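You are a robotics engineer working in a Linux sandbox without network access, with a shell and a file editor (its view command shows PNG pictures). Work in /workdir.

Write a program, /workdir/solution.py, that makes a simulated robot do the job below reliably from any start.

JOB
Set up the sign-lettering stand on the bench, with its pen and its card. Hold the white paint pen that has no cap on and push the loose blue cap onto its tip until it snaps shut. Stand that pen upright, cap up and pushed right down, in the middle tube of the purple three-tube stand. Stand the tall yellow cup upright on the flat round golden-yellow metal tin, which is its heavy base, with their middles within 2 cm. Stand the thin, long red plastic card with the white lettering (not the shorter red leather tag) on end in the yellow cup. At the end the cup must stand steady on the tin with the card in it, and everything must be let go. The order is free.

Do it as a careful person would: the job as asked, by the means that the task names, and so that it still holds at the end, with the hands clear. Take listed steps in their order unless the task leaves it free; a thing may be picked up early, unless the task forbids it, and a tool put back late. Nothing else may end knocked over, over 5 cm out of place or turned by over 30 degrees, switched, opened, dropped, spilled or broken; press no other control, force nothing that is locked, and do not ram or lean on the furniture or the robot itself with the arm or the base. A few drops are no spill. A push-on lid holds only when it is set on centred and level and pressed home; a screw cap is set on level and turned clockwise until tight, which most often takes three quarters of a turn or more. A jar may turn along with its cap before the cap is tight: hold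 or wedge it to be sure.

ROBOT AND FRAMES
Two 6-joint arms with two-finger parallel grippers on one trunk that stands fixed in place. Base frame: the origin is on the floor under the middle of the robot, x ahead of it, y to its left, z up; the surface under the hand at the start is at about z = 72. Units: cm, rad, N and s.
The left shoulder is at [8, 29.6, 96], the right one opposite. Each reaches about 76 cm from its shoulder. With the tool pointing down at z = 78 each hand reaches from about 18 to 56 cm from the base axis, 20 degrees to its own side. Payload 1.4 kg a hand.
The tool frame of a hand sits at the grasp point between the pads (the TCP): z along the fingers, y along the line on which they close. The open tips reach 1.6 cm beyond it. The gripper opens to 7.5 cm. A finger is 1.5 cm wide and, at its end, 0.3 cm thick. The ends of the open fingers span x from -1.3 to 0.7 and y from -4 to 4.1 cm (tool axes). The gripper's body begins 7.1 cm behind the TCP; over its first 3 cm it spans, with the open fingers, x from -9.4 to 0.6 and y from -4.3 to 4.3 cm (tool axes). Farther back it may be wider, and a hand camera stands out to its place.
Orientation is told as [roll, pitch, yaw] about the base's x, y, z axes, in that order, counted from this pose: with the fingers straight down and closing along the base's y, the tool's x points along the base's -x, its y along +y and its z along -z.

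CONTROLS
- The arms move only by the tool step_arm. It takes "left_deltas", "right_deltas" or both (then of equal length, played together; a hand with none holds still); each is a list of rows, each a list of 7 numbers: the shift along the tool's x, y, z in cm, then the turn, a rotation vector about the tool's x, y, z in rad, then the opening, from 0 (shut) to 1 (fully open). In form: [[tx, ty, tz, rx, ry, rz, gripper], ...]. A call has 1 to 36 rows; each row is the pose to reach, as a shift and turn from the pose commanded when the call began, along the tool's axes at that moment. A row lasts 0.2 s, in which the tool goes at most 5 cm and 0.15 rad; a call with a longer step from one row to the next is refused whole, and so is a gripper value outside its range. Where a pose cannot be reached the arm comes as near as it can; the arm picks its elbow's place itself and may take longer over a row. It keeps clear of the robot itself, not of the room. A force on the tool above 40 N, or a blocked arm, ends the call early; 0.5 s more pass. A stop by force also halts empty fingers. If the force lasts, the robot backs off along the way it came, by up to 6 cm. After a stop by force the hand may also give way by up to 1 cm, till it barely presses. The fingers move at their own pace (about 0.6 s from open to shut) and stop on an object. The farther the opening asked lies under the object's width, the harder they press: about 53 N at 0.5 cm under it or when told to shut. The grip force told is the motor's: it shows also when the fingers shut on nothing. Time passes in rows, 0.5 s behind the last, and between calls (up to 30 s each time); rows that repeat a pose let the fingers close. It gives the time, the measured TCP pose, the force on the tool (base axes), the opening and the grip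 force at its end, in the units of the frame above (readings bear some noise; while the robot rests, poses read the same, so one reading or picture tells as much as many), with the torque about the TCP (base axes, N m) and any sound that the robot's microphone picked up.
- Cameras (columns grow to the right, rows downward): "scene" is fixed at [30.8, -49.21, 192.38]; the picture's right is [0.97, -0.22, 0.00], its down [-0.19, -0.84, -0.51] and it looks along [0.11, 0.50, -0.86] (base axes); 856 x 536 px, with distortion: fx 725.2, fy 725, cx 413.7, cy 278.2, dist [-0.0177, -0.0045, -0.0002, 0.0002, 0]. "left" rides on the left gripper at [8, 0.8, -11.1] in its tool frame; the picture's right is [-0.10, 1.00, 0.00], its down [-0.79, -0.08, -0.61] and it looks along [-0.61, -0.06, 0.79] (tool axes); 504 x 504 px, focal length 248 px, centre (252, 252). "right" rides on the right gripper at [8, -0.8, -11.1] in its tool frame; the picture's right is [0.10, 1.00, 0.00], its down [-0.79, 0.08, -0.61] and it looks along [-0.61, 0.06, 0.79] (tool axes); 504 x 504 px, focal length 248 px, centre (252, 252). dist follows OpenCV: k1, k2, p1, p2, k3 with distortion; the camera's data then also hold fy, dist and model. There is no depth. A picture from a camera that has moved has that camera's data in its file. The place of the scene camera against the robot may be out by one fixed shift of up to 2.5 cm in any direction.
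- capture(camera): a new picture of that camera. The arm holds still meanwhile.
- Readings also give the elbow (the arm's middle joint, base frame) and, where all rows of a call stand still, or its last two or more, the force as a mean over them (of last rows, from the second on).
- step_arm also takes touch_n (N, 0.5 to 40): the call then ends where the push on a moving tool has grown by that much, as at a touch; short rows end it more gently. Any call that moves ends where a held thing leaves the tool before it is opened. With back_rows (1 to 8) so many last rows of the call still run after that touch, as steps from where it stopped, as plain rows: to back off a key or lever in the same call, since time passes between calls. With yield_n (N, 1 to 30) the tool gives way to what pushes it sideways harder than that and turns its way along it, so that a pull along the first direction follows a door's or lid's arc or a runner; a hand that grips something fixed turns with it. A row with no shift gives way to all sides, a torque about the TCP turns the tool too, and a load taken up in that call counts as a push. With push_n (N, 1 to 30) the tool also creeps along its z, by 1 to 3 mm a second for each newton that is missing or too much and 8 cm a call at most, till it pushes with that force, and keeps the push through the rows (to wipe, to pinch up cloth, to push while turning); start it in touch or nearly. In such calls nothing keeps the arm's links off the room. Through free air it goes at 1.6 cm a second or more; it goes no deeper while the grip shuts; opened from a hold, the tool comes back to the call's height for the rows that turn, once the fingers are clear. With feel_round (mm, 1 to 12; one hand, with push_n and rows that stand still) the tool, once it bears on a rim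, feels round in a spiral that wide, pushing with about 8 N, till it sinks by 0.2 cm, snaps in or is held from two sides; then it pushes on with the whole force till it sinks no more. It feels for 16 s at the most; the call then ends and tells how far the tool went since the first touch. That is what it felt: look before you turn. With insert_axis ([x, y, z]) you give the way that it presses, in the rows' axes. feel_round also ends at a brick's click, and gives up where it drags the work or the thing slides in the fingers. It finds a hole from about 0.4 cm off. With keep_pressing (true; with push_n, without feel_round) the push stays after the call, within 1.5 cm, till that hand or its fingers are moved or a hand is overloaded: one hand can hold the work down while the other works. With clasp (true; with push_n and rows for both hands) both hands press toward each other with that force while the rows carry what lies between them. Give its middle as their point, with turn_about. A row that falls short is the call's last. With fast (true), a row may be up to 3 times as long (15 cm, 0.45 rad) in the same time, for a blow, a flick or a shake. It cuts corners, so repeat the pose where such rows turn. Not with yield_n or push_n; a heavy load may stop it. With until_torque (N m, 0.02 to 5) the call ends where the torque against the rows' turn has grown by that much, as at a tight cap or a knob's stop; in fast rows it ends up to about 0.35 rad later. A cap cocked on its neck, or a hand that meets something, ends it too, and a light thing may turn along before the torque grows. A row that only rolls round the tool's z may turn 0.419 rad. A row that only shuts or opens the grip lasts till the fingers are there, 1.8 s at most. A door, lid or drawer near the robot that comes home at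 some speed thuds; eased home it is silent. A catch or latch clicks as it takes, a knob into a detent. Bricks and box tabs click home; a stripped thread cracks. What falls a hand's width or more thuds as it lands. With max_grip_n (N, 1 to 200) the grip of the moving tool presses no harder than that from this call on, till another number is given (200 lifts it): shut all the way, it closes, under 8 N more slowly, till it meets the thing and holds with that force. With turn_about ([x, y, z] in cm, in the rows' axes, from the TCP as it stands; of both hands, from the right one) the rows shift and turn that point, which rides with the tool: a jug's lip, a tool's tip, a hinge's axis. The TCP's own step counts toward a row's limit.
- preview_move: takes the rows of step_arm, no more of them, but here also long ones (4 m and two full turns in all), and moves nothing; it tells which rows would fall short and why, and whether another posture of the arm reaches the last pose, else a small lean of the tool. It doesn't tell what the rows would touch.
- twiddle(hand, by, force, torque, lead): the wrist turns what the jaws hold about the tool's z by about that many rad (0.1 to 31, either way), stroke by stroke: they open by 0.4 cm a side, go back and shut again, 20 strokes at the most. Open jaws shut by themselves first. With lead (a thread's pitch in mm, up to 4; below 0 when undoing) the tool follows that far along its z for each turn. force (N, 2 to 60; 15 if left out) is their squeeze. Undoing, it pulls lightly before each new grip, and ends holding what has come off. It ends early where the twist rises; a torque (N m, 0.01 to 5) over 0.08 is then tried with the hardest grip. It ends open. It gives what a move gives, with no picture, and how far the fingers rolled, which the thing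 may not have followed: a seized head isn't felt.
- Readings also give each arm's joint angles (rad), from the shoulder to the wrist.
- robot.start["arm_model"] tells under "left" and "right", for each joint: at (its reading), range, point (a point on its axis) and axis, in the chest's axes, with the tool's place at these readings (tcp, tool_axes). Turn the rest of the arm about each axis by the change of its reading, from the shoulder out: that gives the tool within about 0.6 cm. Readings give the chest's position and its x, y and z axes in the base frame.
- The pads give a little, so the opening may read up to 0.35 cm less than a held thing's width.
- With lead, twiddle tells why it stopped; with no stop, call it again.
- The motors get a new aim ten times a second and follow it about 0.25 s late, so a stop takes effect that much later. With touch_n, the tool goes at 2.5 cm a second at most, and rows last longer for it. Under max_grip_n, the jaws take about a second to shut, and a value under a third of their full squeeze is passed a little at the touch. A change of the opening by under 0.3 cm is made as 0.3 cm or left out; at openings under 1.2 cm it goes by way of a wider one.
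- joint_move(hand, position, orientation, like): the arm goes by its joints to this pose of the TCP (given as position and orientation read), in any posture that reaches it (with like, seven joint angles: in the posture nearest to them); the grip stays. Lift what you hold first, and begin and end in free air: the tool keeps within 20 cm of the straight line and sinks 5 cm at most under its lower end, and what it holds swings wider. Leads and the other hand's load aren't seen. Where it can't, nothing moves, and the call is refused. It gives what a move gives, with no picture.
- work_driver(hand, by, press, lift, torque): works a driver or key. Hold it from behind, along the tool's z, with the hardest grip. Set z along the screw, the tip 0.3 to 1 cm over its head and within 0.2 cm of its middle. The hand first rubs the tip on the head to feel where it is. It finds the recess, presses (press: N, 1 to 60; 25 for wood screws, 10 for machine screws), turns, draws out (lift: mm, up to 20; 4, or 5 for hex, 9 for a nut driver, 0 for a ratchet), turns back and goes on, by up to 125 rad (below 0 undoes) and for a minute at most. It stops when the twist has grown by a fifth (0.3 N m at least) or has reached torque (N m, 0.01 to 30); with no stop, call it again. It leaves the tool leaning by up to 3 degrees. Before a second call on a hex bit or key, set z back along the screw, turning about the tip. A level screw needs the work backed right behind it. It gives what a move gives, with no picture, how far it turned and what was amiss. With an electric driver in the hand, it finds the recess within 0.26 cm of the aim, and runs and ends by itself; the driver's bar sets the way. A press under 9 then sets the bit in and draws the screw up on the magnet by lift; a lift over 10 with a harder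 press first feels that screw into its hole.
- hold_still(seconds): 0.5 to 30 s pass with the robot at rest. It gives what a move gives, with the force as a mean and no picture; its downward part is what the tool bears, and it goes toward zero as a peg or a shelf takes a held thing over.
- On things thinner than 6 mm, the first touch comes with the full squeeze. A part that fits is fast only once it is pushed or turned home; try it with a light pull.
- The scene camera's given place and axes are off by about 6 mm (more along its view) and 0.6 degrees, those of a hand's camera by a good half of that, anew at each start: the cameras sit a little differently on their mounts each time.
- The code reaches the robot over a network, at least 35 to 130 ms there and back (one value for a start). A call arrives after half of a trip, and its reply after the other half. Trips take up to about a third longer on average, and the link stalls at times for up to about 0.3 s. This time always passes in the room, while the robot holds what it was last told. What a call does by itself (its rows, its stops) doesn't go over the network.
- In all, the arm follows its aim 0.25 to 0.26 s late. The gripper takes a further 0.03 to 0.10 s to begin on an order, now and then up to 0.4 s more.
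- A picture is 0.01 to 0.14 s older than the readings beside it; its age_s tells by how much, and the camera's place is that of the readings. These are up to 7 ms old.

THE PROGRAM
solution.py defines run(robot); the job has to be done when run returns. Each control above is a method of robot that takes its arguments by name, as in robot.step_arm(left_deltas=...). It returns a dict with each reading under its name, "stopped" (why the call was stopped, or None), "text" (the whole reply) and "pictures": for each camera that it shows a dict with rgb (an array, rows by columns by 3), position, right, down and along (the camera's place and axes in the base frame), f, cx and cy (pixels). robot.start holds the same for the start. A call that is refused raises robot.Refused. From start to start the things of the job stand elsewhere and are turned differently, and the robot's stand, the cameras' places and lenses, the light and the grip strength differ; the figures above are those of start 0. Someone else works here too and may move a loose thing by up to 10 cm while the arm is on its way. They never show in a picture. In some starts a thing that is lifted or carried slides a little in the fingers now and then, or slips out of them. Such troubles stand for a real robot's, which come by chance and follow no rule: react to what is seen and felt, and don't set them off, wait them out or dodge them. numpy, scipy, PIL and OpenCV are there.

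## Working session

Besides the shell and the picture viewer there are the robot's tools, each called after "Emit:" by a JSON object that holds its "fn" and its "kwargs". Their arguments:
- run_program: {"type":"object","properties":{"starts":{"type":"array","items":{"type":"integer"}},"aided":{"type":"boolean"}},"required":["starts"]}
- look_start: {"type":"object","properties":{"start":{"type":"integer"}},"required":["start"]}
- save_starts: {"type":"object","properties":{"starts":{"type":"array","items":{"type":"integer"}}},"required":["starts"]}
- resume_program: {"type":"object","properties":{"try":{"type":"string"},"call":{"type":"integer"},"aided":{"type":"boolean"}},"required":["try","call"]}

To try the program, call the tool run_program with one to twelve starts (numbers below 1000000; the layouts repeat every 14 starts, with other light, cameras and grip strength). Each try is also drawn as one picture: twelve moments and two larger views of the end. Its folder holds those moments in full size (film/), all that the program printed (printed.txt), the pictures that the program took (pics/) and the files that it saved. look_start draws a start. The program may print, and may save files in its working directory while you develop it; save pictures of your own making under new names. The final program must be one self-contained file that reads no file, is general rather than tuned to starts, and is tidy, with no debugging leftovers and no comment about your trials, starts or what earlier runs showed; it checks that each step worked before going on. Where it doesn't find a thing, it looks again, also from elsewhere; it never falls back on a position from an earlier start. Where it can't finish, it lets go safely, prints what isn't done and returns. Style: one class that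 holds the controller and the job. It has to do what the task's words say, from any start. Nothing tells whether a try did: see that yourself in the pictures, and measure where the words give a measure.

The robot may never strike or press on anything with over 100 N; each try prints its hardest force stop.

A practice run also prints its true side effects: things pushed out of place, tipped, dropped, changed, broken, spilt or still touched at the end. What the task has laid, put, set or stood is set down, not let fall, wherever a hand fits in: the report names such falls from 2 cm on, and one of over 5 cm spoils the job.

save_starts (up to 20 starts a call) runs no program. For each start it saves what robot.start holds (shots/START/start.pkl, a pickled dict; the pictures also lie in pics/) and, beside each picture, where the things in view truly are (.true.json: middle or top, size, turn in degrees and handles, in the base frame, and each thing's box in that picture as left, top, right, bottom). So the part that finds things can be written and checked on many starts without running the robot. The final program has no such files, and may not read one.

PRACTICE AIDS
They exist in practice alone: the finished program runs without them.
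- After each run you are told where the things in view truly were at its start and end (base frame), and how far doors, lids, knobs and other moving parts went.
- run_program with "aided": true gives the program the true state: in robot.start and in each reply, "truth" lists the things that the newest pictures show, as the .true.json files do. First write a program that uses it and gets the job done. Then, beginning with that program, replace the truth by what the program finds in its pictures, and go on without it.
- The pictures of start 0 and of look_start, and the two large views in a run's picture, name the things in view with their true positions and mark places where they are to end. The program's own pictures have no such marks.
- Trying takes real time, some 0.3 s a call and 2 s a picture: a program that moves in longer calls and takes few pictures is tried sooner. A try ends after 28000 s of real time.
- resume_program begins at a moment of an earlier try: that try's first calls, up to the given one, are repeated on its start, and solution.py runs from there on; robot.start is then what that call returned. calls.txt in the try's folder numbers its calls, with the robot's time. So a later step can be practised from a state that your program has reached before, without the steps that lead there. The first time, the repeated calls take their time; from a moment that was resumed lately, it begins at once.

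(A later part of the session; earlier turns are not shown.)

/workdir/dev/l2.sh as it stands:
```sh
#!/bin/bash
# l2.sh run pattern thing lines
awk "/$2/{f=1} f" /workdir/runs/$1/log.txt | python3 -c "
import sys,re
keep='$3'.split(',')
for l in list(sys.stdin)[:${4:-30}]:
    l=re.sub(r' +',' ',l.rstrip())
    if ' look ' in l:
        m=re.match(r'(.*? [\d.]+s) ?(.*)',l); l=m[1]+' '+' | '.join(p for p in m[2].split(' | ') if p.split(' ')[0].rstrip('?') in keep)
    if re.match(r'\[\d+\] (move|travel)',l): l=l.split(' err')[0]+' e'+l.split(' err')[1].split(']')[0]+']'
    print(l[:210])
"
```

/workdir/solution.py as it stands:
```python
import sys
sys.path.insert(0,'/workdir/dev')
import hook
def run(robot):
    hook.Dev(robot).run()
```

Emit:
{"fn": "run_program", "kwargs": {"starts": [1000,1001,1002,1003,1004,1005,1006,1007,1008,1009,1010,1011], "aided": true}}

```text
start 1000: the program ran to its end; ended at 338 s after 222 calls; force stops 0; side effects: none; picture: runs/021_start1000/film.png
truly, at the start (base frame, cm): paint pen middle [55.1, -4.9, 72.8], turned 91.0 degrees; paint pen stand middle well top [59.0, 15.0, 72.8], turned 0.0 degrees; pen cup middle [58.6, 28.3, 76.5], turned -162.0 degrees; wax tin middle [53.0, 4.6, 73.0], turned -16.0 degrees; colour swatch middle [45.5, 21.5, 72.2], turned -70.0 degrees; pen tub top [58.6, 28.3, 72.4], turned -162.0 degrees; wheeled stand middle [15.5, 304.0, 33.7], turned 0.0 degrees; paint pen cap middle [53.0, -23.0, 74.0], turned 0.0 degrees; badge front middle [66.2, -43.5, 72.3], turned -88.0 degrees; badge back middle [66.2, -35.0, 72.3], turned -88.0 degrees; leather key tag middle [68.0, -53.0, 72.2], turned -88.0 degrees; paint pen stand middle [59.0, 15.0, 74.4], turned 0.0 degrees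; badge front middle [73.0, -42.0, 72.3], turned -95.0 degrees; leather key tag middle [73.0, -52.5, 72.2], turned -95.0 degrees; ball bearing middle [65.5, -23.5, 72.3], turned -92.0 degrees; sponge middle [49.0, -83.0, 73.6]
truly, at the end (base frame, cm): paint pen middle [59.2, 15.0, 78.9], turned 117.0 degrees; paint pen stand middle well top [59.0, 15.0, 72.8], turned 0.0 degrees; pen cup middle [52.7, 4.4, 78.5], turned 168.0 degrees; wax tin middle [53.0, 4.6, 73.0], turned -16.0 degrees; colour swatch middle [52.6, 4.6, 78.1], turned -90.0 degrees; pen tub top [52.7, 4.4, 74.4], turned 168.0 degrees; wheeled stand middle [15.5, 304.0, 33.7], turned 0.0 degrees; paint pen cap middle [59.2, 15.0, 84.3], turned -13.0 degrees; paint pen stand middle [59.0, 15.0, 74.4], turned 0.0 degrees; ball bearing middle [65.5, -23.5, 72.3], turned -92.0 degrees; idler wheel middle [66.2, -15.0, 72.9], turned -88.0 degrees; badge back middle [66.2, -35.0, 72.3], turned -88.0 degrees; printed vase middle [70.1, 32.1, 76.5], turned 20.0 degrees; ball bearing middle [69.5, -25.0, 72.3], turned -88.0 degrees; game turret middle [59.0, 55.0, 74.8], turned -95.0 degrees; paint pot cap middle [72.5, 17.5, 77.2], turned -92.0 degrees
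truly, parts that move: bench scale tare button slides from 0 (shut) to 3 (open) mm: -0 at the start, -0 to -0 on the way, -0 at the end
stand_pen: the pen has caught on the rim of the stand
The sign-lettering stand is set up.

start 1001: the program ran to its end; ended at 305 s after 199 calls; force stops 0; side effects: none; picture: runs/021_start1001/film.png
truly, at the start (base frame, cm): paint pen middle [55.1, -9.9, 72.8], turned 91.0 degrees; paint pen stand middle well top [59.0, 10.0, 72.8], turned 0.0 degrees; pen cup middle [60.0, 28.0, 76.5], turned 74.0 degrees; wax tin middle [48.8, -1.7, 73.0], turned 16.0 degrees; colour swatch middle [56.9, 19.0, 72.2], turned 158.0 degrees; pen tub top [60.0, 28.0, 72.4], turned 74.0 degrees; wheeled stand middle [15.5, 299.0, 33.7], turned 0.0 degrees; paint pen stand middle [59.0, 10.0, 74.4], turned 0.0 degrees; paint pen cap middle [53.0, -28.0, 74.0], turned 0.0 degrees; printed vase middle [70.1, 27.1, 76.5], turned 20.0 degrees; paint pot cap middle [72.5, 12.5, 77.2], turned -92.0 degrees; printed mount middle [66.0, 1.5, 72.9], turned -88.0 degrees; badge front middle [66.2, -48.5, 72.3], turned -88.0 degrees; paint pot middle [72.5, 12.5, 74.7], turned -92.0 degrees; printed vase middle [70.2, 38.0, 76.5], turned 0.0 degrees; badge back middle [66.2, -40.0, 72.3], turned -88.0 degrees
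truly, at the end (base frame, cm): paint pen middle [59.3, 9.9, 78.9], turned 101.0 degrees; paint pen stand middle well top [59.0, 10.0, 72.8], turned 0.0 degrees; pen cup middle [42.6, -4.1, 78.5], turned 33.0 degrees; wax tin middle [42.4, -4.2, 73.0], turned 13.0 degrees; colour swatch middle [42.5, -4.1, 78.1], turned 132.0 degrees; pen tub top [42.6, -4.1, 74.4], turned 33.0 degrees; wheeled stand middle [15.5, 299.0, 33.7], turned 0.0 degrees; paint pen cap middle [59.3, 9.9, 84.3], turned -22.0 degrees; paint pen stand middle [59.0, 10.0, 74.4], turned 0.0 degrees; ball bearing middle [65.5, -28.5, 72.3], turned -92.0 degrees; idler wheel middle [66.2, -20.0, 72.9], turned -88.0 degrees; game turret middle [59.0, 50.0, 74.8], turned -95.0 degrees; game turret middle [53.0, 56.0, 74.8], turned -88.0 degrees; printed vase middle [70.1, 27.1, 76.5], turned 20.0 degrees; badge back middle [66.2, -40.0, 72.3], turned -88.0 degrees; printed vase middle [70.2, 38.0, 76.5], turned 0.0 degrees
truly, parts that move: bench scale tare button slides from 0 (shut) to 3 (open) mm: -0 at the start, -0 to -0 on the way, -0 at the end
The sign-lettering stand is set up.

start 1002: the program ran to its end; ended at 328 s after 214 calls; force stops 0; side effects: none; picture: runs/021_start1002/film.png
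truly, at the start (base frame, cm): paint pen middle [50.1, -9.9, 72.8], turned 91.0 degrees; paint pen stand middle well top [54.0, 10.0, 72.8], turned 0.0 degrees; pen cup middle [53.3, 34.9, 76.5], turned -71.0 degrees; wax tin middle [50.1, -0.8, 73.0], turned 130.0 degrees; colour swatch middle [40.8, 9.9, 72.2], turned 166.0 degrees; pen tub top [53.3, 34.9, 72.4], turned -71.0 degrees; wheeled stand middle [10.5, 299.0, 33.7], turned 0.0 degrees; paint pen cap middle [48.0, -28.0, 74.0], turned 0.0 degrees; paint pen stand middle [54.0, 10.0, 74.4], turned 0.0 degrees; badge front middle [61.2, -48.5, 72.3], turned -88.0 degrees; badge back middle [61.2, -40.0, 72.3], turned -88.0 degrees; leather key tag middle [63.0, -58.0, 72.2], turned -88.0 degrees; printed vase middle [65.1, 27.1, 76.5], turned 20.0 degrees; paint pot cap middle [67.5, 12.5, 77.2], turned -92.0 degrees; ball bearing middle [60.5, -28.5, 72.3], turned -92.0 degrees; badge front middle [68.0, -47.0, 72.3], turned -95.0 degrees
truly, at the end (base frame, cm): paint pen middle [54.3, 9.8, 78.9], turned 113.0 degrees; paint pen stand middle well top [54.0, 10.0, 72.8], turned 0.0 degrees; pen cup middle [50.0, -0.9, 78.5], turned -114.0 degrees; wax tin middle [50.1, -0.8, 73.0], turned 130.0 degrees; colour swatch middle [49.9, -1.0, 78.1], turned -147.0 degrees; pen tub top [50.0, -0.9, 74.4], turned -114.0 degrees; wheeled stand middle [10.5, 299.0, 33.7], turned 0.0 degrees; paint pen cap middle [54.3, 9.8, 84.3], turned 82.0 degrees; paint pen stand middle [54.0, 10.0, 74.4], turned 0.0 degrees; ball bearing middle [60.5, -28.5, 72.3], turned -92.0 degrees; idler wheel middle [61.2, -20.0, 72.9], turned -88.0 degrees; printed vase middle [65.1, 27.1, 76.5], turned 20.0 degrees; game turret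 middle [54.0, 50.0, 74.8], turned -95.0 degrees; badge back middle [61.2, -40.0, 72.3], turned -88.0 degrees; ball bearing middle [64.5, -30.0, 72.3], turned -88.0 degrees; printed vase middle [65.2, 38.0, 76.5], turned 0.0 degrees
truly, parts that move: bench scale tare button slides from 0 (shut) to 3 (open) mm: -0 at the start, -0 to -0 on the way, -0 at the end; bench scale power switch turns from 0 (shut) to 24 (open) degrees: -0 at the start, -0 to -0 on the way, -0 at the end; insert press power switch turns from 0 (shut) to 24 (open) degrees: -0 at the start, -0 to -0 on the way, -0 at the end
The sign-lettering stand is set up.

start 1003: the program ran to its end; ended at 277 s after 174 calls; force stops 0; side effects: none; picture: runs/021_start1003/film.png
truly, at the start (base frame, cm): paint pen middle [50.1, -9.9, 72.8], turned 91.0 degrees; paint pen stand middle well top [54.0, 10.0, 72.8], turned 0.0 degrees; pen cup middle [50.2, 34.4, 76.5], turned 178.0 degrees; wax tin middle [50.4, -1.4, 73.0], turned -95.0 degrees; colour swatch middle [41.6, 33.0, 72.2], turned 156.0 degrees; pen tub top [50.2, 34.4, 72.4], turned 178.0 degrees; wheeled stand middle [10.5, 299.0, 33.7], turned 0.0 degrees; paint pen stand middle [54.0, 10.0, 74.4], turned 0.0 degrees; paint pen cap middle [48.0, -28.0, 74.0], turned 0.0 degrees; printed vase middle [65.1, 27.1, 76.5], turned 20.0 degrees; paint pot cap middle [67.5, 12.5, 77.2], turned -92.0 degrees; game turret middle [54.0, 50.0, 74.8], turned -95.0 degrees; printed vase middle [65.2, 38.0, 76.5], turned 0.0 degrees; printed mount middle [61.0, 1.5, 72.9], turned -88.0 degrees; paint pot middle [67.5, 12.5, 74.7], turned -92.0 degrees; game turret middle [48.0, 56.0, 74.8], turned -88.0 degrees
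truly, at the end (base frame, cm): paint pen middle [54.3, 9.8, 78.9], turned 108.0 degrees; paint pen stand middle well top [54.0, 10.0, 72.8], turned 0.0 degrees; pen cup middle [47.5, -1.5, 78.5], turned 135.0 degrees; wax tin middle [47.4, -1.4, 73.0], turned -96.0 degrees; colour swatch middle [47.3, -1.7, 78.1], turned 41.0 degrees; pen tub top [47.5, -1.5, 74.4], turned 135.0 degrees; wheeled stand middle [10.5, 299.0, 33.7], turned 0.0 degrees; paint pen cap middle [54.3, 9.8, 84.3], turned 22.0 degrees; paint pen stand middle [54.0, 10.0, 74.4], turned 0.0 degrees; ball bearing middle [60.5, -28.5, 72.3], turned -92.0 degrees; idler wheel middle [61.2, -20.0, 72.9], turned -88.0 degrees; printed vase middle [65.1, 27.1, 76.5], turned 20.0 degrees; game turret middle [54.0, 50.0, 74.8], turned -95.0 degrees; printed vase middle [65.2, 38.0, 76.5], turned 0.0 degrees; game turret middle [48.0, 56.0, 74.8], turned -88.0 degrees; badge back middle [61.2, -40.0, 72.3], turned -88.0 degrees
truly, parts that move: bench scale tare button slides from 0 (shut) to 3 (open) mm: -0 at the start, -0 to -0 on the way, -0 at the end; bench scale power switch turns from 0 (shut) to 24 (open) degrees: -0 at the start, -0 to -0 on the way, -0 at the end
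The sign-lettering stand is set up.

start 1004: the program ran to its end; ended at 558 s after 326 calls; force stops 0; side effects: none; picture: runs/021_start1004/film.png
truly, at the start (base frame, cm): paint pen middle [50.1, -4.9, 72.8], turned 91.0 degrees; paint pen stand middle well top [54.0, 15.0, 72.8], turned 0.0 degrees; pen cup middle [54.7, 37.6, 76.5], turned 121.0 degrees; wax tin middle [51.7, 2.9, 73.0], turned 72.0 degrees; colour swatch middle [40.6, 22.1, 72.2], turned 153.0 degrees; pen tub top [54.7, 37.6, 72.4], turned 121.0 degrees; wheeled stand middle [10.5, 304.0, 33.7], turned 0.0 degrees; paint pen cap middle [48.0, -23.0, 74.0], turned 0.0 degrees; badge front middle [61.2, -43.5, 72.3], turned -88.0 degrees; badge back middle [61.2, -35.0, 72.3], turned -88.0 degrees; leather key tag middle [63.0, -53.0, 72.2], turned -88.0 degrees; paint pen stand middle [54.0, 15.0, 74.4], turned 0.0 degrees; badge front middle [68.0, -42.0, 72.3], turned -95.0 degrees; ball bearing middle [60.5, -23.5, 72.3], turned -92.0 degrees; leather key tag middle [68.0, -52.5, 72.2], turned -95.0 degrees; badge back middle [68.0, -34.0, 72.3], turned -95.0 degrees
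truly, at the end (base frame, cm): paint pen middle [54.3, 14.9, 78.9], turned 101.0 degrees; paint pen stand middle well top [54.0, 15.0, 72.8], turned 0.0 degrees; pen cup middle [53.3, 5.4, 78.5], turned 88.0 degrees; wax tin middle [53.1, 5.6, 73.0], turned 72.0 degrees; colour swatch middle [53.4, 5.3, 78.1], turned -166.0 degrees; pen tub top [53.3, 5.4, 74.4], turned 88.0 degrees; wheeled stand middle [10.5, 304.0, 33.7], turned 0.0 degrees; paint pen cap middle [54.3, 14.9, 84.3], turned 45.0 degrees; paint pen stand middle [54.0, 15.0, 74.4], turned 0.0 degrees; ball bearing middle [60.5, -23.5, 72.3], turned -92.0 degrees; badge back middle [61.2, -35.0, 72.3], turned -88.0 degrees; idler wheel middle [61.2, -15.0, 72.9], turned -88.0 degrees; printed vase middle [65.1, 32.1, 76.5], turned 20.0 degrees; ball bearing middle [64.5, -25.0, 72.3], turned -88.0 degrees; paint pot cap middle [67.5, 17.5, 77.2], turned -92.0 degrees; badge front middle [61.2, -43.5, 72.3], turned -88.0 degrees
truly, parts that move: bench scale tare button slides from 0 (shut) to 3 (open) mm: -0 at the start, -0 to -0 on the way, -0 at the end; insert press power switch turns from 0 (shut) to 24 (open) degrees: -0 at the start, -0 to -0 on the way, -0 at the end
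stand_card: a pose is out of reach
stand_card: the card couldn't be handed over
stand_card: the card couldn't be handed over
stand_card: the card can't be brought to the cup in this grip
The sign-lettering stand is set up.

start 1005: the program ran to its end; ended at 300 s after 182 calls; force stops 0; side effects: none; picture: runs/021_start1005/film.png
truly, at the start (base frame, cm): paint pen middle [45.1, -9.9, 72.8], turned 91.0 degrees; paint pen stand middle well top [49.0, 10.0, 72.8], turned 0.0 degrees; pen cup middle [43.4, 35.0, 76.5], turned 141.0 degrees; wax tin middle [39.7, -1.2, 73.0], turned -7.0 degrees; colour swatch middle [33.2, 18.6, 72.2], turned -166.0 degrees; pen tub top [43.4, 35.0, 72.4], turned 141.0 degrees; wheeled stand middle [5.5, 299.0, 33.7], turned 0.0 degrees; paint pen cap middle [43.0, -28.0, 74.0], turned 0.0 degrees; paint pen stand middle [49.0, 10.0, 74.4], turned 0.0 degrees; badge back middle [56.2, -40.0, 72.3], turned -88.0 degrees; badge front middle [56.2, -48.5, 72.3], turned -88.0 degrees; ball bearing middle [55.5, -28.5, 72.3], turned -92.0 degrees; printed vase middle [60.1, 27.1, 76.5], turned 20.0 degrees; paint pot cap middle [62.5, 12.5, 77.2], turned -92.0 degrees; ball bearing middle [59.5, -30.0, 72.3], turned -88.0 degrees; printed mount middle [56.0, 1.5, 72.9], turned -88.0 degrees
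truly, at the end (base frame, cm): paint pen middle [49.3, 9.9, 78.9], turned 103.0 degrees; paint pen stand middle well top [49.0, 10.0, 72.8], turned 0.0 degrees; pen cup middle [39.8, -1.3, 78.5], turned 89.0 degrees; wax tin middle [39.7, -1.2, 73.0], turned -7.0 degrees; colour swatch middle [39.9, -1.4, 78.1], turned -45.0 degrees; pen tub top [39.8, -1.3, 74.4], turned 89.0 degrees; wheeled stand middle [5.5, 299.0, 33.7], turned 0.0 degrees; paint pen cap middle [49.3, 9.9, 84.3], turned 84.0 degrees; paint pen stand middle [49.0, 10.0, 74.4], turned 0.0 degrees; ball bearing middle [55.5, -28.5, 72.3], turned -92.0 degrees; idler wheel middle [56.2, -20.0, 72.9], turned -88.0 degrees; printed vase middle [60.1, 27.1, 76.5], turned 20.0 degrees; printed vase middle [60.2, 38.0, 76.5], turned 0.0 degrees; ball bearing middle [59.5, -30.0, 72.3], turned -88.0 degrees; game turret middle [49.0, 50.0, 74.8], turned -95.0 degrees; badge back middle [56.2, -40.0, 72.3], turned -88.0 degrees
truly, parts that move: bench scale tare button slides from 0 (shut) to 3 (open) mm: -0 at the start, -0 to -0 on the way, -0 at the end; bench scale power switch turns from 0 (shut) to 24 (open) degrees: -0 at the start, -0 to -0 on the way, -0 at the end
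The sign-lettering stand is set up.

start 1006: the program ran to its end; ended at 298 s after 182 calls; force stops 0; side effects: none; picture: runs/021_start1006/film.png
truly, at the start (base frame, cm): paint pen middle [50.1, -9.9, 72.8], turned 91.0 degrees; paint pen stand middle well top [54.0, 10.0, 72.8], turned 0.0 degrees; pen cup middle [50.1, 34.8, 76.5], turned -50.0 degrees; wax tin middle [48.3, 0.3, 73.0], turned -102.0 degrees; colour swatch middle [39.8, 11.7, 72.2], turned 170.0 degrees; wheeled stand middle [10.5, 299.0, 33.7], turned 0.0 degrees; paint pen stand middle [54.0, 10.0, 74.4], turned 0.0 degrees; paint pen cap middle [48.0, -28.0, 74.0], turned 0.0 degrees; printed vase middle [65.1, 27.1, 76.5], turned 20.0 degrees; paint pot cap middle [67.5, 12.5, 77.2], turned -92.0 degrees; printed vase middle [65.2, 38.0, 76.5], turned 0.0 degrees; game turret middle [54.0, 50.0, 74.8], turned -95.0 degrees; paint pot middle [67.5, 12.5, 74.7], turned -92.0 degrees; printed mount middle [61.0, 1.5, 72.9], turned -88.0 degrees; badge back middle [61.2, -40.0, 72.3], turned -88.0 degrees; badge front middle [61.2, -48.5, 72.3], turned -88.0 degrees
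truly, at the end (base frame, cm): paint pen middle [54.3, 9.9, 78.9], turned 104.0 degrees; paint pen stand middle well top [54.0, 10.0, 72.8], turned 0.0 degrees; pen cup middle [47.8, -0.1, 78.5], turned -93.0 degrees; wax tin middle [48.3, 0.3, 73.0], turned -102.0 degrees; colour swatch middle [47.9, -0.2, 78.2], turned 123.0 degrees; pen tub top [47.8, -0.1, 74.4], turned -93.0 degrees; wheeled stand middle [10.5, 299.0, 33.7], turned 0.0 degrees; paint pen cap middle [54.3, 9.9, 84.3], turned 121.0 degrees; paint pen stand middle [54.0, 10.0, 74.4], turned 0.0 degrees; ball bearing middle [60.5, -28.5, 72.3], turned -92.0 degrees; idler wheel middle [61.2, -20.0, 72.9], turned -88.0 degrees; printed vase middle [65.1, 27.1, 76.5], turned 20.0 degrees; game turret middle [54.0, 50.0, 74.8], turned -95.0 degrees; badge back middle [61.2, -40.0, 72.3], turned -88.0 degrees; ball bearing middle [64.5, -30.0, 72.3], turned -88.0 degrees; printed vase middle [65.2, 38.0, 76.5], turned 0.0 degrees
truly, parts that move: bench scale tare button slides from 0 (shut) to 3 (open) mm: -0 at the start, -0 to -0 on the way, -0 at the end; insert press power switch turns from 0 (shut) to 24 (open) degrees: -0 at the start, -0 to -0 on the way, -0 at the end
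The sign-lettering stand is set up.

start 1007: the program ran to its end; ended at 334 s after 211 calls; force stops 0; side effects: none; picture: runs/021_start1007/film.png
truly, at the start (base frame, cm): paint pen middle [50.1, -4.9, 72.8], turned 91.0 degrees; paint pen stand middle well top [54.0, 15.0, 72.8], turned 0.0 degrees; pen cup middle [46.4, 32.9, 76.5], turned -83.0 degrees; wax tin middle [49.2, 5.7, 73.0], turned -5.0 degrees; colour swatch middle [35.1, 18.8, 72.2], turned -111.0 degrees; pen tub top [46.4, 32.9, 72.4], turned -83.0 degrees; paint pen cap middle [48.0, -23.0, 74.0], turned 0.0 degrees; badge front middle [61.2, -43.5, 72.3], turned -88.0 degrees; badge back middle [61.2, -35.0, 72.3], turned -88.0 degrees; leather key tag middle [63.0, -53.0, 72.2], turned -88.0 degrees; paint pen stand middle [54.0, 15.0, 74.4], turned 0.0 degrees; badge front middle [68.0, -42.0, 72.3], turned -95.0 degrees; leather key tag middle [68.0, -52.5, 72.2], turned -95.0 degrees; ball bearing middle [60.5, -23.5, 72.3], turned -92.0 degrees; badge back middle [68.0, -34.0, 72.3], turned -95.0 degrees; leather key tag middle [68.0, -61.0, 72.2], turned -92.0 degrees
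truly, at the end (base frame, cm): paint pen middle [54.3, 14.9, 78.9], turned 110.0 degrees; paint pen stand middle well top [54.0, 15.0, 72.8], turned 0.0 degrees; pen cup middle [49.4, 5.7, 78.5], turned -107.0 degrees; wax tin middle [49.2, 5.7, 73.0], turned -5.0 degrees; colour swatch middle [49.5, 5.8, 78.1], turned 140.0 degrees; pen tub top [49.4, 5.7, 74.4], turned -107.0 degrees; paint pen cap middle [54.3, 14.9, 84.3], turned -17.0 degrees; paint pen stand middle [54.0, 15.0, 74.4], turned 0.0 degrees; ball bearing middle [60.5, -23.5, 72.3], turned -92.0 degrees; badge back middle [61.2, -35.0, 72.3], turned -88.0 degrees; printed vase middle [65.1, 32.1, 76.5], turned 20.0 degrees; idler wheel middle [61.2, -15.0, 72.9], turned -88.0 degrees; ball bearing middle [64.5, -25.0, 72.3], turned -88.0 degrees; paint pot cap middle [67.5, 17.5, 77.2], turned -92.0 degrees; badge front middle [61.2, -43.5, 72.3], turned -88.0 degrees; printed mount middle [61.0, 6.5, 72.9], turned -88.0 degrees
truly, parts that move: bench scale tare button slides from 0 (shut) to 3 (open) mm: -0 at the start, -0 to -0 on the way, -0 at the end; insert press power switch turns from 0 (shut) to 24 (open) degrees: -0 at the start, -0 to -0 on the way, -0 at the end
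The sign-lettering stand is set up.

start 1008: the program ran to its end; ended at 307 s after 186 calls; force stops 0; side effects: none; picture: runs/021_start1008/film.png
truly, at the start (base frame, cm): paint pen middle [50.1, -4.9, 72.8], turned 91.0 degrees; paint pen stand middle well top [54.0, 15.0, 72.8], turned 0.0 degrees; pen cup middle [52.8, 40.6, 76.5], turned -63.0 degrees; wax tin middle [48.9, 4.0, 73.0], turned 24.0 degrees; colour swatch middle [48.7, 32.1, 72.2], turned -156.0 degrees; paint pen cap middle [48.0, -23.0, 74.0], turned 0.0 degrees; paint pen stand middle [54.0, 15.0, 74.4], turned 0.0 degrees; badge front middle [61.2, -43.5, 72.3], turned -88.0 degrees; badge back middle [61.2, -35.0, 72.3], turned -88.0 degrees; printed vase middle [65.1, 32.1, 76.5], turned 20.0 degrees; paint pot cap middle [67.5, 17.5, 77.2], turned -92.0 degrees; ball bearing middle [60.5, -23.5, 72.3], turned -92.0 degrees; printed mount middle [61.0, 6.5, 72.9], turned -88.0 degrees; leather key tag middle [63.0, -53.0, 72.2], turned -88.0 degrees; game turret middle [54.0, 55.0, 74.8], turned -95.0 degrees; printed vase middle [65.2, 43.0, 76.5], turned 0.0 degrees
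truly, at the end (base frame, cm): paint pen middle [54.2, 14.9, 78.9], turned 110.0 degrees; paint pen stand middle well top [54.0, 15.0, 72.8], turned 0.0 degrees; pen cup middle [49.1, 3.8, 78.5], turned -105.0 degrees; wax tin middle [48.9, 4.0, 73.0], turned 24.0 degrees; colour swatch middle [49.2, 3.7, 78.1], turned 127.0 degrees; pen tub top [49.1, 3.8, 74.4], turned -105.0 degrees; paint pen cap middle [54.2, 14.9, 84.3], turned -17.0 degrees; paint pen stand middle [54.0, 15.0, 74.4], turned 0.0 degrees; ball bearing middle [60.5, -23.5, 72.3], turned -92.0 degrees; badge back middle [61.2, -35.0, 72.3], turned -88.0 degrees; idler wheel middle [61.2, -15.0, 72.9], turned -88.0 degrees; printed vase middle [65.1, 32.1, 76.5], turned 20.0 degrees; ball bearing middle [64.5, -25.0, 72.3], turned -88.0 degrees; paint pot cap middle [67.5, 17.5, 77.2], turned -92.0 degrees; badge front middle [61.2, -43.5, 72.3], turned -88.0 degrees; printed mount middle [61.0, 6.5, 72.9], turned -88.0 degrees
truly, parts that move: bench scale tare button slides from 0 (shut) to 3 (open) mm: -0 at the start, -0 to -0 on the way, -0 at the end; insert press power switch turns from 0 (shut) to 24 (open) degrees: -0 at the start, -0 to -0 on the way, -0 at the end; bench scale power switch turns from 0 (shut) to 24 (open) degrees: -0 at the start, -0 to -0 on the way, -0 at the end
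The sign-lettering stand is set up.

start 1009: the program ran to its end; ended at 295 s after 188 calls; force stops 0; side effects: none; picture: runs/021_start1009/film.png
truly, at the start (base frame, cm): paint pen middle [50.1, -9.9, 72.8], turned 91.0 degrees; paint pen stand middle well top [54.0, 10.0, 72.8], turned 0.0 degrees; pen cup middle [50.1, 33.3, 76.5], turned -119.0 degrees; wax tin middle [46.6, -2.0, 73.0], turned -165.0 degrees; colour swatch middle [51.8, 23.4, 72.2], turned -94.0 degrees; wheeled stand middle [10.5, 299.0, 33.7], turned 0.0 degrees; paint pen cap middle [48.0, -28.0, 74.0], turned 0.0 degrees; badge front middle [61.2, -48.5, 72.3], turned -88.0 degrees; badge back middle [61.2, -40.0, 72.3], turned -88.0 degrees; leather key tag middle [63.0, -58.0, 72.2], turned -88.0 degrees; paint pen stand middle [54.0, 10.0, 74.4], turned 0.0 degrees; ball bearing middle [60.5, -28.5, 72.3], turned -92.0 degrees; badge front middle [68.0, -47.0, 72.3], turned -95.0 degrees; badge back middle [68.0, -39.0, 72.3], turned -95.0 degrees; leather key tag middle [68.0, -57.5, 72.2], turned -95.0 degrees; ball bearing middle [64.5, -30.0, 72.3], turned -88.0 degrees
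truly, at the end (base frame, cm): paint pen middle [54.3, 9.8, 78.9], turned 98.0 degrees; paint pen stand middle well top [54.0, 10.0, 72.8], turned 0.0 degrees; pen cup middle [37.4, 1.0, 78.5], turned -174.0 degrees; wax tin middle [37.4, 1.2, 73.0], turned -164.0 degrees; colour swatch middle [38.2, 0.2, 78.1], turned -49.0 degrees; pen tub top [37.4, 1.0, 74.4], turned -174.0 degrees; wheeled stand middle [10.5, 299.0, 33.7], turned 0.0 degrees; paint pen cap middle [54.3, 9.8, 84.3], turned -18.0 degrees; paint pen stand middle [54.0, 10.0, 74.4], turned 0.0 degrees; ball bearing middle [60.5, -28.5, 72.3], turned -92.0 degrees; idler wheel middle [61.2, -20.0, 72.9], turned -88.0 degrees; printed vase middle [65.1, 27.1, 76.5], turned 20.0 degrees; game turret middle [54.0, 50.0, 74.8], turned -95.0 degrees; badge back middle [61.2, -40.0, 72.3], turned -88.0 degrees; printed vase middle [65.2, 38.0, 76.5], turned 0.0 degrees; ball bearing middle [64.5, -30.0, 72.3], turned -88.0 degrees
truly, parts that move: bench scale tare button slides from 0 (shut) to 3 (open) mm: -0 at the start, -0 to -0 on the way, -0 at the end
The sign-lettering stand is set up.

start 1010: the program ran to its end; ended at 303 s after 195 calls; force stops 0; side effects: none; picture: runs/021_start1010/film.png
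truly, at the start (base frame, cm): paint pen middle [50.1, -9.9, 72.8], turned 91.0 degrees; paint pen stand middle well top [54.0, 10.0, 72.8], turned 0.0 degrees; pen cup middle [50.1, 28.3, 76.5], turned 107.0 degrees; wax tin middle [49.1, -1.5, 73.0], turned -80.0 degrees; colour swatch middle [38.4, 27.7, 72.2], turned 103.0 degrees; pen tub top [50.1, 28.3, 72.4], turned 107.0 degrees; wheeled stand middle [10.5, 299.0, 33.7], turned 0.0 degrees; paint pen stand middle [54.0, 10.0, 74.4], turned 0.0 degrees; paint pen cap middle [48.0, -28.0, 74.0], turned 0.0 degrees; printed vase middle [65.1, 27.1, 76.5], turned 20.0 degrees; game turret middle [54.0, 50.0, 74.8], turned -95.0 degrees; printed vase middle [65.2, 38.0, 76.5], turned 0.0 degrees; game turret middle [48.0, 56.0, 74.8], turned -88.0 degrees; paint pot cap middle [67.5, 12.5, 77.2], turned -92.0 degrees; badge back middle [61.2, -40.0, 72.3], turned -88.0 degrees; badge front middle [61.2, -48.5, 72.3], turned -88.0 degrees
truly, at the end (base frame, cm): paint pen middle [54.2, 9.9, 78.9], turned 105.0 degrees; paint pen stand middle well top [53.9, 10.0, 72.8], turned 0.0 degrees; pen cup middle [49.2, -1.6, 78.5], turned 66.0 degrees; wax tin middle [49.1, -1.5, 73.0], turned -80.0 degrees; colour swatch middle [49.1, -1.9, 78.1], turned -54.0 degrees; pen tub top [49.2, -1.6, 74.4], turned 66.0 degrees; wheeled stand middle [10.5, 299.0, 33.7], turned 0.0 degrees; paint pen cap middle [54.2, 9.9, 84.3], turned 78.0 degrees; paint pen stand middle [53.9, 10.0, 74.4], turned 0.0 degrees; ball bearing middle [60.5, -28.5, 72.3], turned -92.0 degrees; idler wheel middle [61.2, -20.0, 72.9], turned -88.0 degrees; printed vase middle [65.1, 27.1, 76.5], turned 20.0 degrees; game turret middle [54.0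, 50.0, 74.8], turned -95.0 degrees; badge back middle [61.2, -40.0, 72.3], turned -88.0 degrees; ball bearing middle [64.5, -30.0, 72.3], turned -88.0 degrees; printed vase middle [65.2, 38.0, 76.5], turned 0.0 degrees
truly, parts that move: bench scale tare button slides from 0 (shut) to 3 (open) mm: -0 at the start, -0 to -0 on the way, -0 at the end; insert press power switch turns from 0 (shut) to 24 (open) degrees: -0 at the start, -0 to -0 on the way, -0 at the end
The sign-lettering stand is set up.

start 1011: the program ran to its end; ended at 416 s after 273 calls; force stops 0; side effects: none; picture: runs/021_start1011/film.png
truly, at the start (base frame, cm): paint pen middle [50.1, -14.9, 72.8], turned 91.0 degrees; paint pen stand middle well top [54.0, 5.0, 72.8], turned 0.0 degrees; pen cup middle [46.4, 26.4, 76.5], turned 45.0 degrees; wax tin middle [47.6, -7.4, 73.0], turned -102.0 degrees; colour swatch middle [37.1, 28.0, 72.2], turned -87.0 degrees; pen tub top [46.4, 26.4, 72.4], turned 45.0 degrees; wheeled stand middle [10.5, 294.0, 33.7], turned 0.0 degrees; paint pen cap middle [48.0, -33.0, 74.0], turned 0.0 degrees; paint pen stand middle [54.0, 5.0, 74.4], turned 0.0 degrees; badge back middle [61.2, -45.0, 72.3], turned -88.0 degrees; badge front middle [61.2, -53.5, 72.3], turned -88.0 degrees; ball bearing middle [60.5, -33.5, 72.3], turned -92.0 degrees; printed vase middle [65.1, 22.1, 76.5], turned 20.0 degrees; paint pot cap middle [67.5, 7.5, 77.2], turned -92.0 degrees; printed mount middle [61.0, -3.5, 72.9], turned -88.0 degrees
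truly, at the end (base frame, cm): paint pen middle [54.3, 4.9, 78.9], turned 102.0 degrees; paint pen stand middle well top [54.0, 5.0, 72.8], turned 0.0 degrees; pen cup middle [47.7, -7.5, 78.5], turned 7.0 degrees; wax tin middle [47.6, -7.4, 73.0], turned -102.0 degrees; colour swatch middle [47.5, -8.0, 78.1], turned -52.0 degrees; pen tub top [47.7, -7.5, 74.4], turned 7.0 degrees; wheeled stand middle [10.5, 294.0, 33.7], turned 0.0 degrees; paint pen cap middle [54.3, 4.9, 84.3], turned 54.0 degrees; game turret middle [54.0, 45.0, 74.8], turned -95.0 degrees; idler wheel middle [61.2, -25.0, 72.9], turned -88.0 degrees; game turret middle [48.0, 51.0, 74.8], turned -88.0 degrees; ball bearing middle [60.5, -33.5, 72.3], turned -92.0 degrees; paint pen stand middle [54.0, 5.0, 74.4], turned 0.0 degrees; printed vase middle [65.1, 22.1, 76.5], turned 20.0 degrees; printed vase middle [65.2, 33.0, 76.5], turned 0.0 degrees; brass insert middle [60.5, -10.5, 72.6], turned -92.0 degrees
truly, parts that move: bench scale tare button slides from 0 (shut) to 3 (open) mm: -0 at the start, -0 to -0 on the way, -0 at the end; insert press power switch turns from 0 (shut) to 24 (open) degrees: -0 at the start, -0 to -0 on the way, -0 at the end; bench scale power switch turns from 0 (shut) to 24 (open) degrees: -0 at the start, -0 to -0 on the way, -0 at the end
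stand_card: the card has slipped out of the left hand
stand_card: the right hand has no clear way
stand_card: the card couldn't be handed over
The sign-lettering stand is set up.
```

```bash
cd /workdir; cp bak/sol_018.py solution.py; dev/l2.sh 021_start1000 "cap_pen" pen,stand 36 | cut -c1-170 | tail -33
```

```text
[127] move left [59.3 14.6 90.5] e [0.05 0.19 0.05]
[128] look l ['stand', 'pen'] True 0.1s stand q1.00 s0.5 m3[ 0.37 -0.39 0.03] | pen q0.70 s0.8 m2[ 0.24 -0.37 0.14]
[129] move left [59.4 14.6 88.3] e [ 0.11 -0.06 1.62]
[129] FAIL put pen the pen has caught on the rim of the stand
[129] FAIL stand_pen the pen has caught on the rim of the stand
[131] move left [59.5 14.5 93. ] e [0.01 0.1 0.02]
[132] travel left [59.4 14.6 93.3] e [ 0.1 0.11 -0.04]
[133] look l ['stand', 'pen'] True 0.1s stand q1.00 s0.5 m3[ 0.36 -0.39 0.03] | pen q0.68 s0.8 m1[ 0.15 -0.38 0.19]
[137] move left [59.4 14.6 90.4] e [-0.04 0.01 0.01]
[138] look l ['stand', 'pen'] True 0.1s stand q1.00 s0.5 m3[ 0.36 -0.39 0.03] | pen q0.70 s0.8 m1[ 0.13 -0.29 0.19]
[139] move left [59.4 14.6 88.3] e [-0.2 0.02 -0.59]
[140] move left [59.4 14.6 84.6] e [-0.01 0.04 1.22]
[142] grip left 3.23 w 3.22 f 0.0
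[143] move left [56.3 15. 92.2] e [-0.04 0.03 -0.46]
[143] release left
[143] put pen
[144] look l ['pen', 'stand'] True 0.1s stand q1.00 s0.7 m3[ 0.32 -0.39 0.03] | pen q0.75 s0.7 m0[ 0.19 -0.39 0.09]
[144] stand_pen
[144] lay_down left
[145] grip left 7.5 w 7.46 f 0.0
[146] travel left [55.3 28. 84. ] e [-0.08 0.08 -0.23]
[147] look l ['cup'] True 0.1s stand q0.96 s0.9 m2[ 0.32 -0.39 0.03] | pen? q0.82 s0.7 m-1
[148] move left [56.8 27.9 81.4] e [-0.07 -0.06 0.02]
[149] look l ['cup'] True 0.1s stand q0.97 s0.6 m1[ 0.31 -0.38 0.03] | pen? q0.78 s0.5 m-1
[151] move left [58.4 28. 78.5] e [ 0.07 0.1 -0.07]
[152] look l ['cup'] True 0.1s stand q0.96 s0.5 m2[ 0.31 -0.38 0.03] | pen? q0.92 s0.3 m-1
[153] move left [58.8 28. 77.9] e [-0.1 0.03 0.03]
[154] grip left 0 200 w 6.29 f 54.1
[155] move left [58.8 28. 79.5] e [-0.39 0.03 -0.88]
[156] look l ['cup'] True 0.1s stand q0.96 s0.5 m0[ 0.31 -0.38 0.03] | pen? q0.91 s0.3 m-1
[156] take left cup True
[157] travel right [ 33. -26. 96.] e [-0.25 0.14 -0.22]
[159] travel left [53. 4.3 83.5] e [-0.17 0.12 0.04]
```

```bash
cd /workdir; dev/l2.sh 021_start1011 "stand_cup" card 90 | grep -v "lay_down\|fetch" | cut -c1-150 | head -72
```

```text
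[161] stand_cup
[162] grip left 4.95 w 4.98 f 0.2
[163] travel left [36.7 33.5 80.3] e [-0. 0.07 -0.11]
[164] look l ['card'] True 0.0s card q0.96 s1.0 m3[-0.14 0.67 -0.02]
[168] move left [36.8 32.5 77.5] e [ 0.01 0.12 -0.02]
[169] look l ['card'] True 0.0s card q1.00 s1.0 m1[-0.14 0.68 -0.02]
[170] move left [36.8 31.4 74.4] e [-0.01 -0.04 0.04]
[171] look l ['card'] True 0.1s card q0.98 s1.0 m1[-0.14 0.68 -0.03]
[172] move left [36.8 31.1 73.6] e [0.04 0.08 0.22]
[173] grip left 0 25 w 2.9 f 25.6
[174] move left [36.8 31.2 75.3] e [ 0.13 -0.18 -0.16]
[175] look l ['card'] True 0.0s card q1.00 s0.8 m1[-0.24 0.59 -0.02]
[175] take left card True
[176] grip right 2.3 w 2.26 f 0.0
[177] reply stopped in row 8 (left hand): the held thing left the tool; the commanded pose is now the measured one ['stopped in row 8 (left hand): the
[177] FAIL travel left [38.9 15.3 82. ] the card has slipped out of the left hand
[177] FAIL meet left . 0.3 the card has slipped out of the left hand
[177] FAIL hand_over card the card has slipped out of the left hand
[177] FAIL stand_card the card has slipped out of the left hand
[179] travel right [46.1 -7.3 92. ] e [-0.31 0.16 0.1 ]
[180] look r ['cup'] True 0.1s 
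[181] travel right [ 33. -31.3 96. ] e [ 0.22 0.25 -0.02]
[182] travel left [44.9 -5.3 91.5] e [-0.2 0.06 0.17]
[183] look l ['cup'] True 0.1s 
[183] red_in_cup False
[184] travel left [35.6 28.5 89. ] e [ 0.14 -0.15 -0.02]
[185] look l ['card'] True 0.3s card q1.00 s1.0 m1[-0.07 0.68 -0.04]
[185] find card
[186] grip left 4.95 w 4.91 f 0.0
[187] travel left [36.9 32.9 80.1] e [-0.02 -0.02 -0.04]
[188] look l ['card'] True 0.1s card q0.95 s1.0 m2[-0.14 0.69 -0.05]
[189] move left [37. 31.6 77.4] e [-0.03 0.05 -0.02]
[190] look l ['card'] True 0.0s card q1.00 s1.0 m1[-0.14 0.69 -0.05]
[191] move left [37.1 30.3 74.4] e [-0.02 -0.02 -0.02]
[192] look l ['card'] True 0.1s card q1.00 s1.0 m0[-0.14 0.69 -0.05]
[193] move left [37.1 30. 73.6] e [-0.07 0.03 0.27]
[194] grip left 0 25 w 2.9 f 22.0
[195] move left [37.1 30. 75.3] e [-0.12 -0.16 -0.22]
[196] look l ['card'] True 0.1s card q0.94 s0.8 m0[-0.03 0.82 -0.07]
[196] take left card True
[197] grip right 2.3 w 2.26 f 0.1
[199] travel left [43.2 6.1 81.9] e [-0.12 0.01 -0.06]
[200] look l ['card'] True 0.3s card q0.97 s1.0 m24[ 0.44 0.29 -2.2 ]
[200] FAIL travel right [42.4 -7.1 80.3] the right hand has no clear way
[200] FAIL meet left . 0.3 the right hand has no clear way
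[200] FAIL hand_over card the right hand has no clear way
[200] FAIL stand_card the right hand has no clear way
[202] grip right 2.3 w 2.26 f 0.0
[203] travel left [45. -2.7 89.3] e [-0.26 -0.15 0.31]
[204] look l ['card'] True 0.1s card q0.62 s1.0 m4[ 0.42 -0.48 -2.05]
[205] travel right [ 48. -15.7 92. ] e [0.18 0.2 0.21]
[205] meet left . 0.3
[206] look r ['card'] True 0.1s card q1.00 s0.9 m4178[-0.04 0.71 -0.07]
[207] move right [ 46.3 -21. 93.8] e [ 0.09 0.39 -0.2 ]
[207] FAIL hand_over card the card couldn't be handed over
[207] FAIL stand_card the card couldn't be handed over
[210] travel left [38.6 1.7 76.3] e [-0.07 0.08 0.09]
[211] look l ['card'] True 0.1s card q1.00 s0.8 m2[-0.23 0.59 0.12]
[212] move left [38.6 1.7 73.6] e [-0.15 0.11 0.36]
[214] grip left 4.5 w 4.49 f 0.0
[215] move left [35.8 0.4 80.3] e [-0.24 0.15 -0.35]
[215] release left
[216] look l ['card'] True 0.1s card q1.00 s1.0 m1[-0.05 0.7 -0.04]
[217] grip left 4.95 w 4.9 f 0.1
[218] travel left [37.4 1.1 80.5] e [-0.04 0. 0.23]
[219] look l ['card'] True 0.1s card q1.00 s1.0 m2[-0.05 0.69 -0.05]
[223] move left [38.1 1.5 77.6] e [-0.08 0.03 -0.05]
[224] look l ['card'] True 0.1s card q1.00 s1.0 m1[-0.05 0.69 -0.05]
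[226] move left [38.8 1.9 74.4] e [-0.04 0.04 -0.09]
[227] look l ['card'] True 0.1s card q1.00 s1.0 m1[-0.06 0.68 -0.05]
[228] move left [38.9 2. 73.5] e [-0.07 0.04 0.36]
[229] grip left 0 25 w 2.9 f 22.7
```

```bash
cd /workdir; export OMP_NUM_THREADS=1 OPENBLAS_NUM_THREADS=1; python3 dev/rp.py 021_start1011 196,200,204,206 card | sed 's/\(.\{30\}\).*\(card q[^|]*\).*/\1 \2/'; cp view/a.png view/b.png; python3 dev/rp.py 021_start1000 128,138,144,147 pen | cut -c1-20;  python3 -c "
import cv2,numpy as np
cv2.imwrite('view/a.png',cv2.resize(np.vstack([cv2.imread('view/b.png'),cv2.imread('view/a.png')]),None,fx=.8,fy=.8,interpolation=cv2.INTER_AREA))"; dev/l2.sh 021_start1000 "press_home" pen,stand 16 | cut -c1-170
```

```text
[196] look l ['card'] True 0.1 card q0.94 s0.8 m0[-0.03 0.82 -0.07]
[200] look l ['card'] True 0.3 card q0.97 s1.0 m24[ 0.44 0.29 -2.2 ] 
[204] look l ['card'] True 0.1 card q0.62 s1.0 m4[ 0.42 -0.48 -2.05]
[206] look r ['card'] True 0.1 card q1.00 s0.9 m4174[-0.04 0.71 -0.07] 
[128] look l ['stand
[138] look l ['stand
[144] look l ['pen',
[147] look l ['cup']
[114] press_home True [-0.04 -0.32 3.07] [-2.51 -2.13]
[115] grip right 3.06 w 3.07 f 0.0
[116] move right [ 42.4 -10.2 87.6] e [-0.1 -0.08 -0.01]
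[116] release right
[117] look r ['pen'] True 0.4s stand q0.98 s0.8 m1[ 0.37 -0.35 0.03] | pen q0.73 s0.9 m1[ 0.15 -0.58 0.17]
[118] look l ['pen'] True 0.1s pen q1.00 s0.8 m8[ 0.13 -0.33 0.01]
[118] cap_pen
[120] travel left [59.2 14.7 93.5] e [-0.11 0.03 -0.07]
[121] look l ['stand', 'pen'] True 0.1s stand q1.00 s0.5 m7[ 0.39 -0.38 0.03] | pen q0.70 s0.8 m4[ 0.19 -0.37 0.17]
[127] move left [59.3 14.6 90.5] e [0.05 0.19 0.05]
[128] look l ['stand', 'pen'] True 0.1s stand q1.00 s0.5 m3[ 0.37 -0.39 0.03] | pen q0.70 s0.8 m2[ 0.24 -0.37 0.14]
[129] move left [59.4 14.6 88.3] e [ 0.11 -0.06 1.62]
[129] FAIL put pen the pen has caught on the rim of the stand
[129] FAIL stand_pen the pen has caught on the rim of the stand
[131] move left [59.5 14.5 93. ] e [0.01 0.1 0.02]
[132] travel left [59.4 14.6 93.3] e [ 0.1 0.11 -0.04]
```

View /workdir/view/a.png

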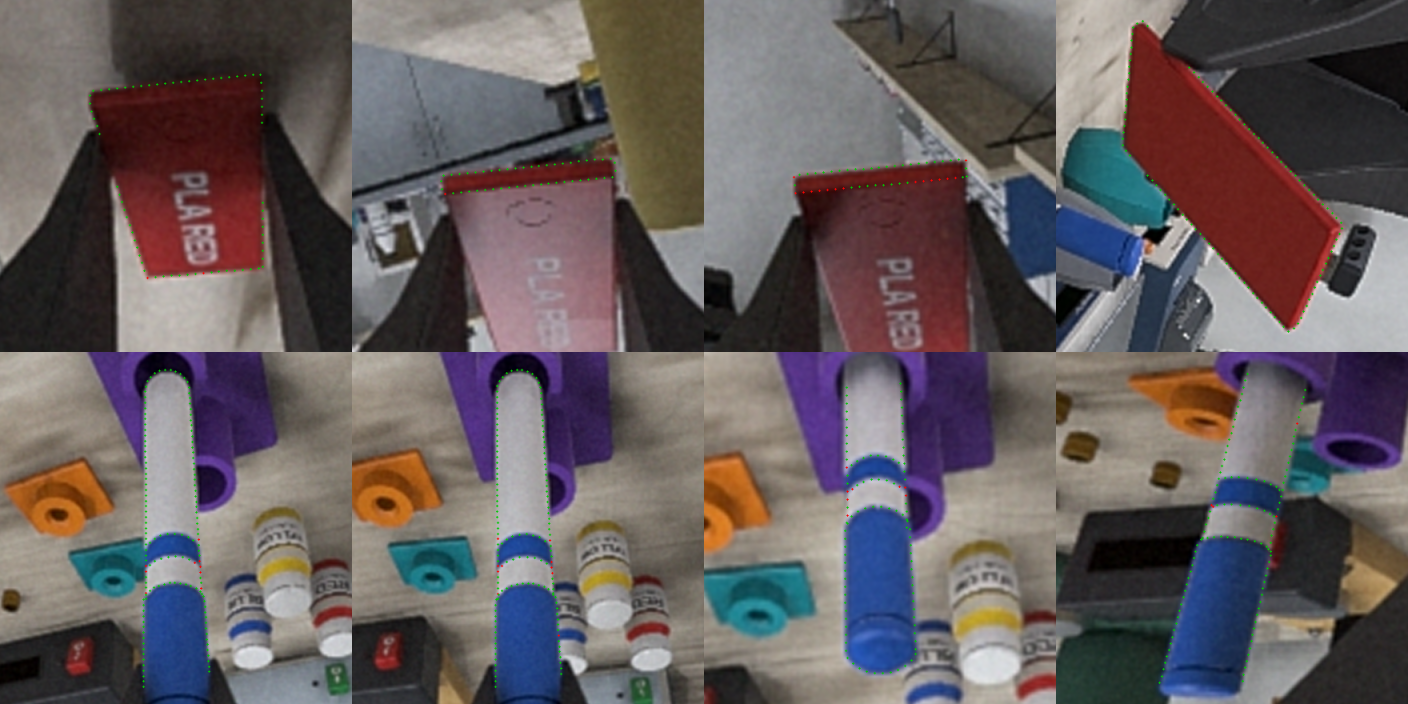

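```bash
cd /workdir; dev/l2.sh 021_start1004 "take left card" card 100 | grep -v "lay_down\|fetch\|FAIL stand_card" | cut -c1-140 | head -62
```

```text
[153] take left card True
[154] grip right 2.3 w 2.25 f 0.2
[155] travel right [ 33. -31.7 96. ] e [ 0.02 -0.04 -0.05]
[157] travel left [43.3 -5.7 82.3] e [-0.15 0.06 -0.11]
[158] look l ['card'] True 0.1s card q0.79 s0.9 m0[-0.36 -0.31 0.22]
[159] travel right [ 50.4 -13.1 88.5] e [ 0.08 0.01 -0.01]
[159] meet left . 0.3
[160] look r ['card'] True 0.1s card q1.00 s0.7 m1[-0.27 -0.2 0.22]
[165] move right [ 46.7 -11.9 86.3] e [0.03 0.07 0.06]
[166] look r ['card'] True 0.1s card q0.91 s0.8 m3[-0.26 -0.06 0.19]
[167] move right [ 46.7 -10.7 85.3] e [ 0.05 -0.01 0.09]
[168] look r ['card'] True 0.1s card q0.83 s0.7 m8[-0.27 -0.04 0.2 ]
[169] move right [46.7 -9.1 84. ] e [ 0.03 -0.02 0.05]
[170] grip right 0 200 w 0.3 f 55.0
[171] grip left 4.51 w 4.5 f 0.1
[172] move left [40.2 -0.2 85.5] e [ 0.11 -0.16 -0.07]
[172] release left
[173] look r ['card'] True 0.1s card q0.94 s0.8 m12[-0.4 -0.24 0.3 ]
[173] hand_over card
[174] grip left 2.3 w 2.19 f 0.1
[175] travel left [33. 29.4 96. ] e [ 0.02 0.02 -0.19]
[176] travel right [49.2 3.4 89.6] e [-0. 0.01 -0.26]
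[177] look r ['card'] True 0.1s card q0.90 s0.8 m0[-0.32 -0.12 0.16]
[179] travel left [45.3 15.6 88.9] e [-0.1 -0.01 -0.19]
[179] meet right . 0.3
[180] look l ['card'] True 0.1s card q1.00 s0.8 m43[-0.22 -0.05 -0.1 ]
[181] move left [44.6 11.2 90. ] e [ 0.04 -0.03 -0.01]
[182] look l ['card'] True 0.2s card q0.88 s0.8 m2[-0.12 -0.14 -0.16]
[183] move left [45.8 10.2 89.4] e [-0.02 -0.04 -0.01]
[184] look l ['card'] True 0.1s card q0.67 s0.8 m7[-0.16 -0.12 -0.17]
[185] move left [47.1 8.9 88.7] e [ 0.02 -0.06 0.13]
[186] grip left 0 200 w 0.3 f 54.7
[187] grip right 1.3 w 1.29 f 0.2
[188] move right [47.6 -3.2 90.7] e [ 0.24 -0.05 -0.23]
[188] release right
[189] look l ['card'] True 0.1s card q0.72 s1.0 m14[-0.44 0.05 -0.02]
[189] hand_over card
[190] travel right [ 33. -26. 96.] e [0.15 0.1 0.06]
[192] travel left [53.6 5.1 92.6] e [-0.03 -0.04 0.7 ]
[193] look l ['cup', 'card'] True 0.1s card q1.00 s1.0 m30[-0.6 0.17 -0.51]
[193] FAIL move left [54.6 4.6 89.9] a pose is out of reach
[193] FAIL put card a pose is out of reach
[195] grip right 2.3 w 2.31 f 0.1
[197] travel left [46.7 6.8 89.1] e [ 0.01 -0.02 -0.08]
[198] look l ['card'] True 0.1s card q0.73 s1.0 m4[-0.74 -0.41 0.24]
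[199] travel right [48.9 -5.7 89.6] e [ 0.03 -0.05 -0.23]
[199] meet left . 0.3
[200] look r ['card'] True 0.1s card q0.69 s0.8 m97[-0.49 -0.43 0.15]
[201] move right [ 47.4 -11.4 91.1] e [-0.04 -0.03 -0.44]
[201] FAIL hand_over card the card couldn't be handed over
[203] grip right 2.3 w 2.31 f 0.0
[204] travel right [ 33. -26. 96.] e [-0.02 0.07 -0.06]
[205] travel left [45.9 7. 89.5] e [-0.1 -0.02 -0.13]
[206] look l ['card'] True 0.1s card q0.86 s0.8 m27[-0.04 -0.62 -0.22]
[208] travel right [50.4 -5.3 88.6] e [-0.02 -0.05 -0.2 ]
[208] meet left . 0.3
[209] look r ['card'] True 0.1s card q0.76 s0.8 m53[-0.4 -0.43 -0.03]
[210] move right [ 50. -11.4 89.5] e [ 0.11 0.04 -0.47]
[210] FAIL hand_over card the card couldn't be handed over
[212] travel right [ 33. -29. 96.] e [0.04 0.05 0. ]
[215] travel left [49.8 -4.9 78. ] e [-0.17 -0.06 -0.03]
[216] look l ['card'] True 0.1s card q0.80 s0.8 m6[-0.29 0.05 0.25]
```

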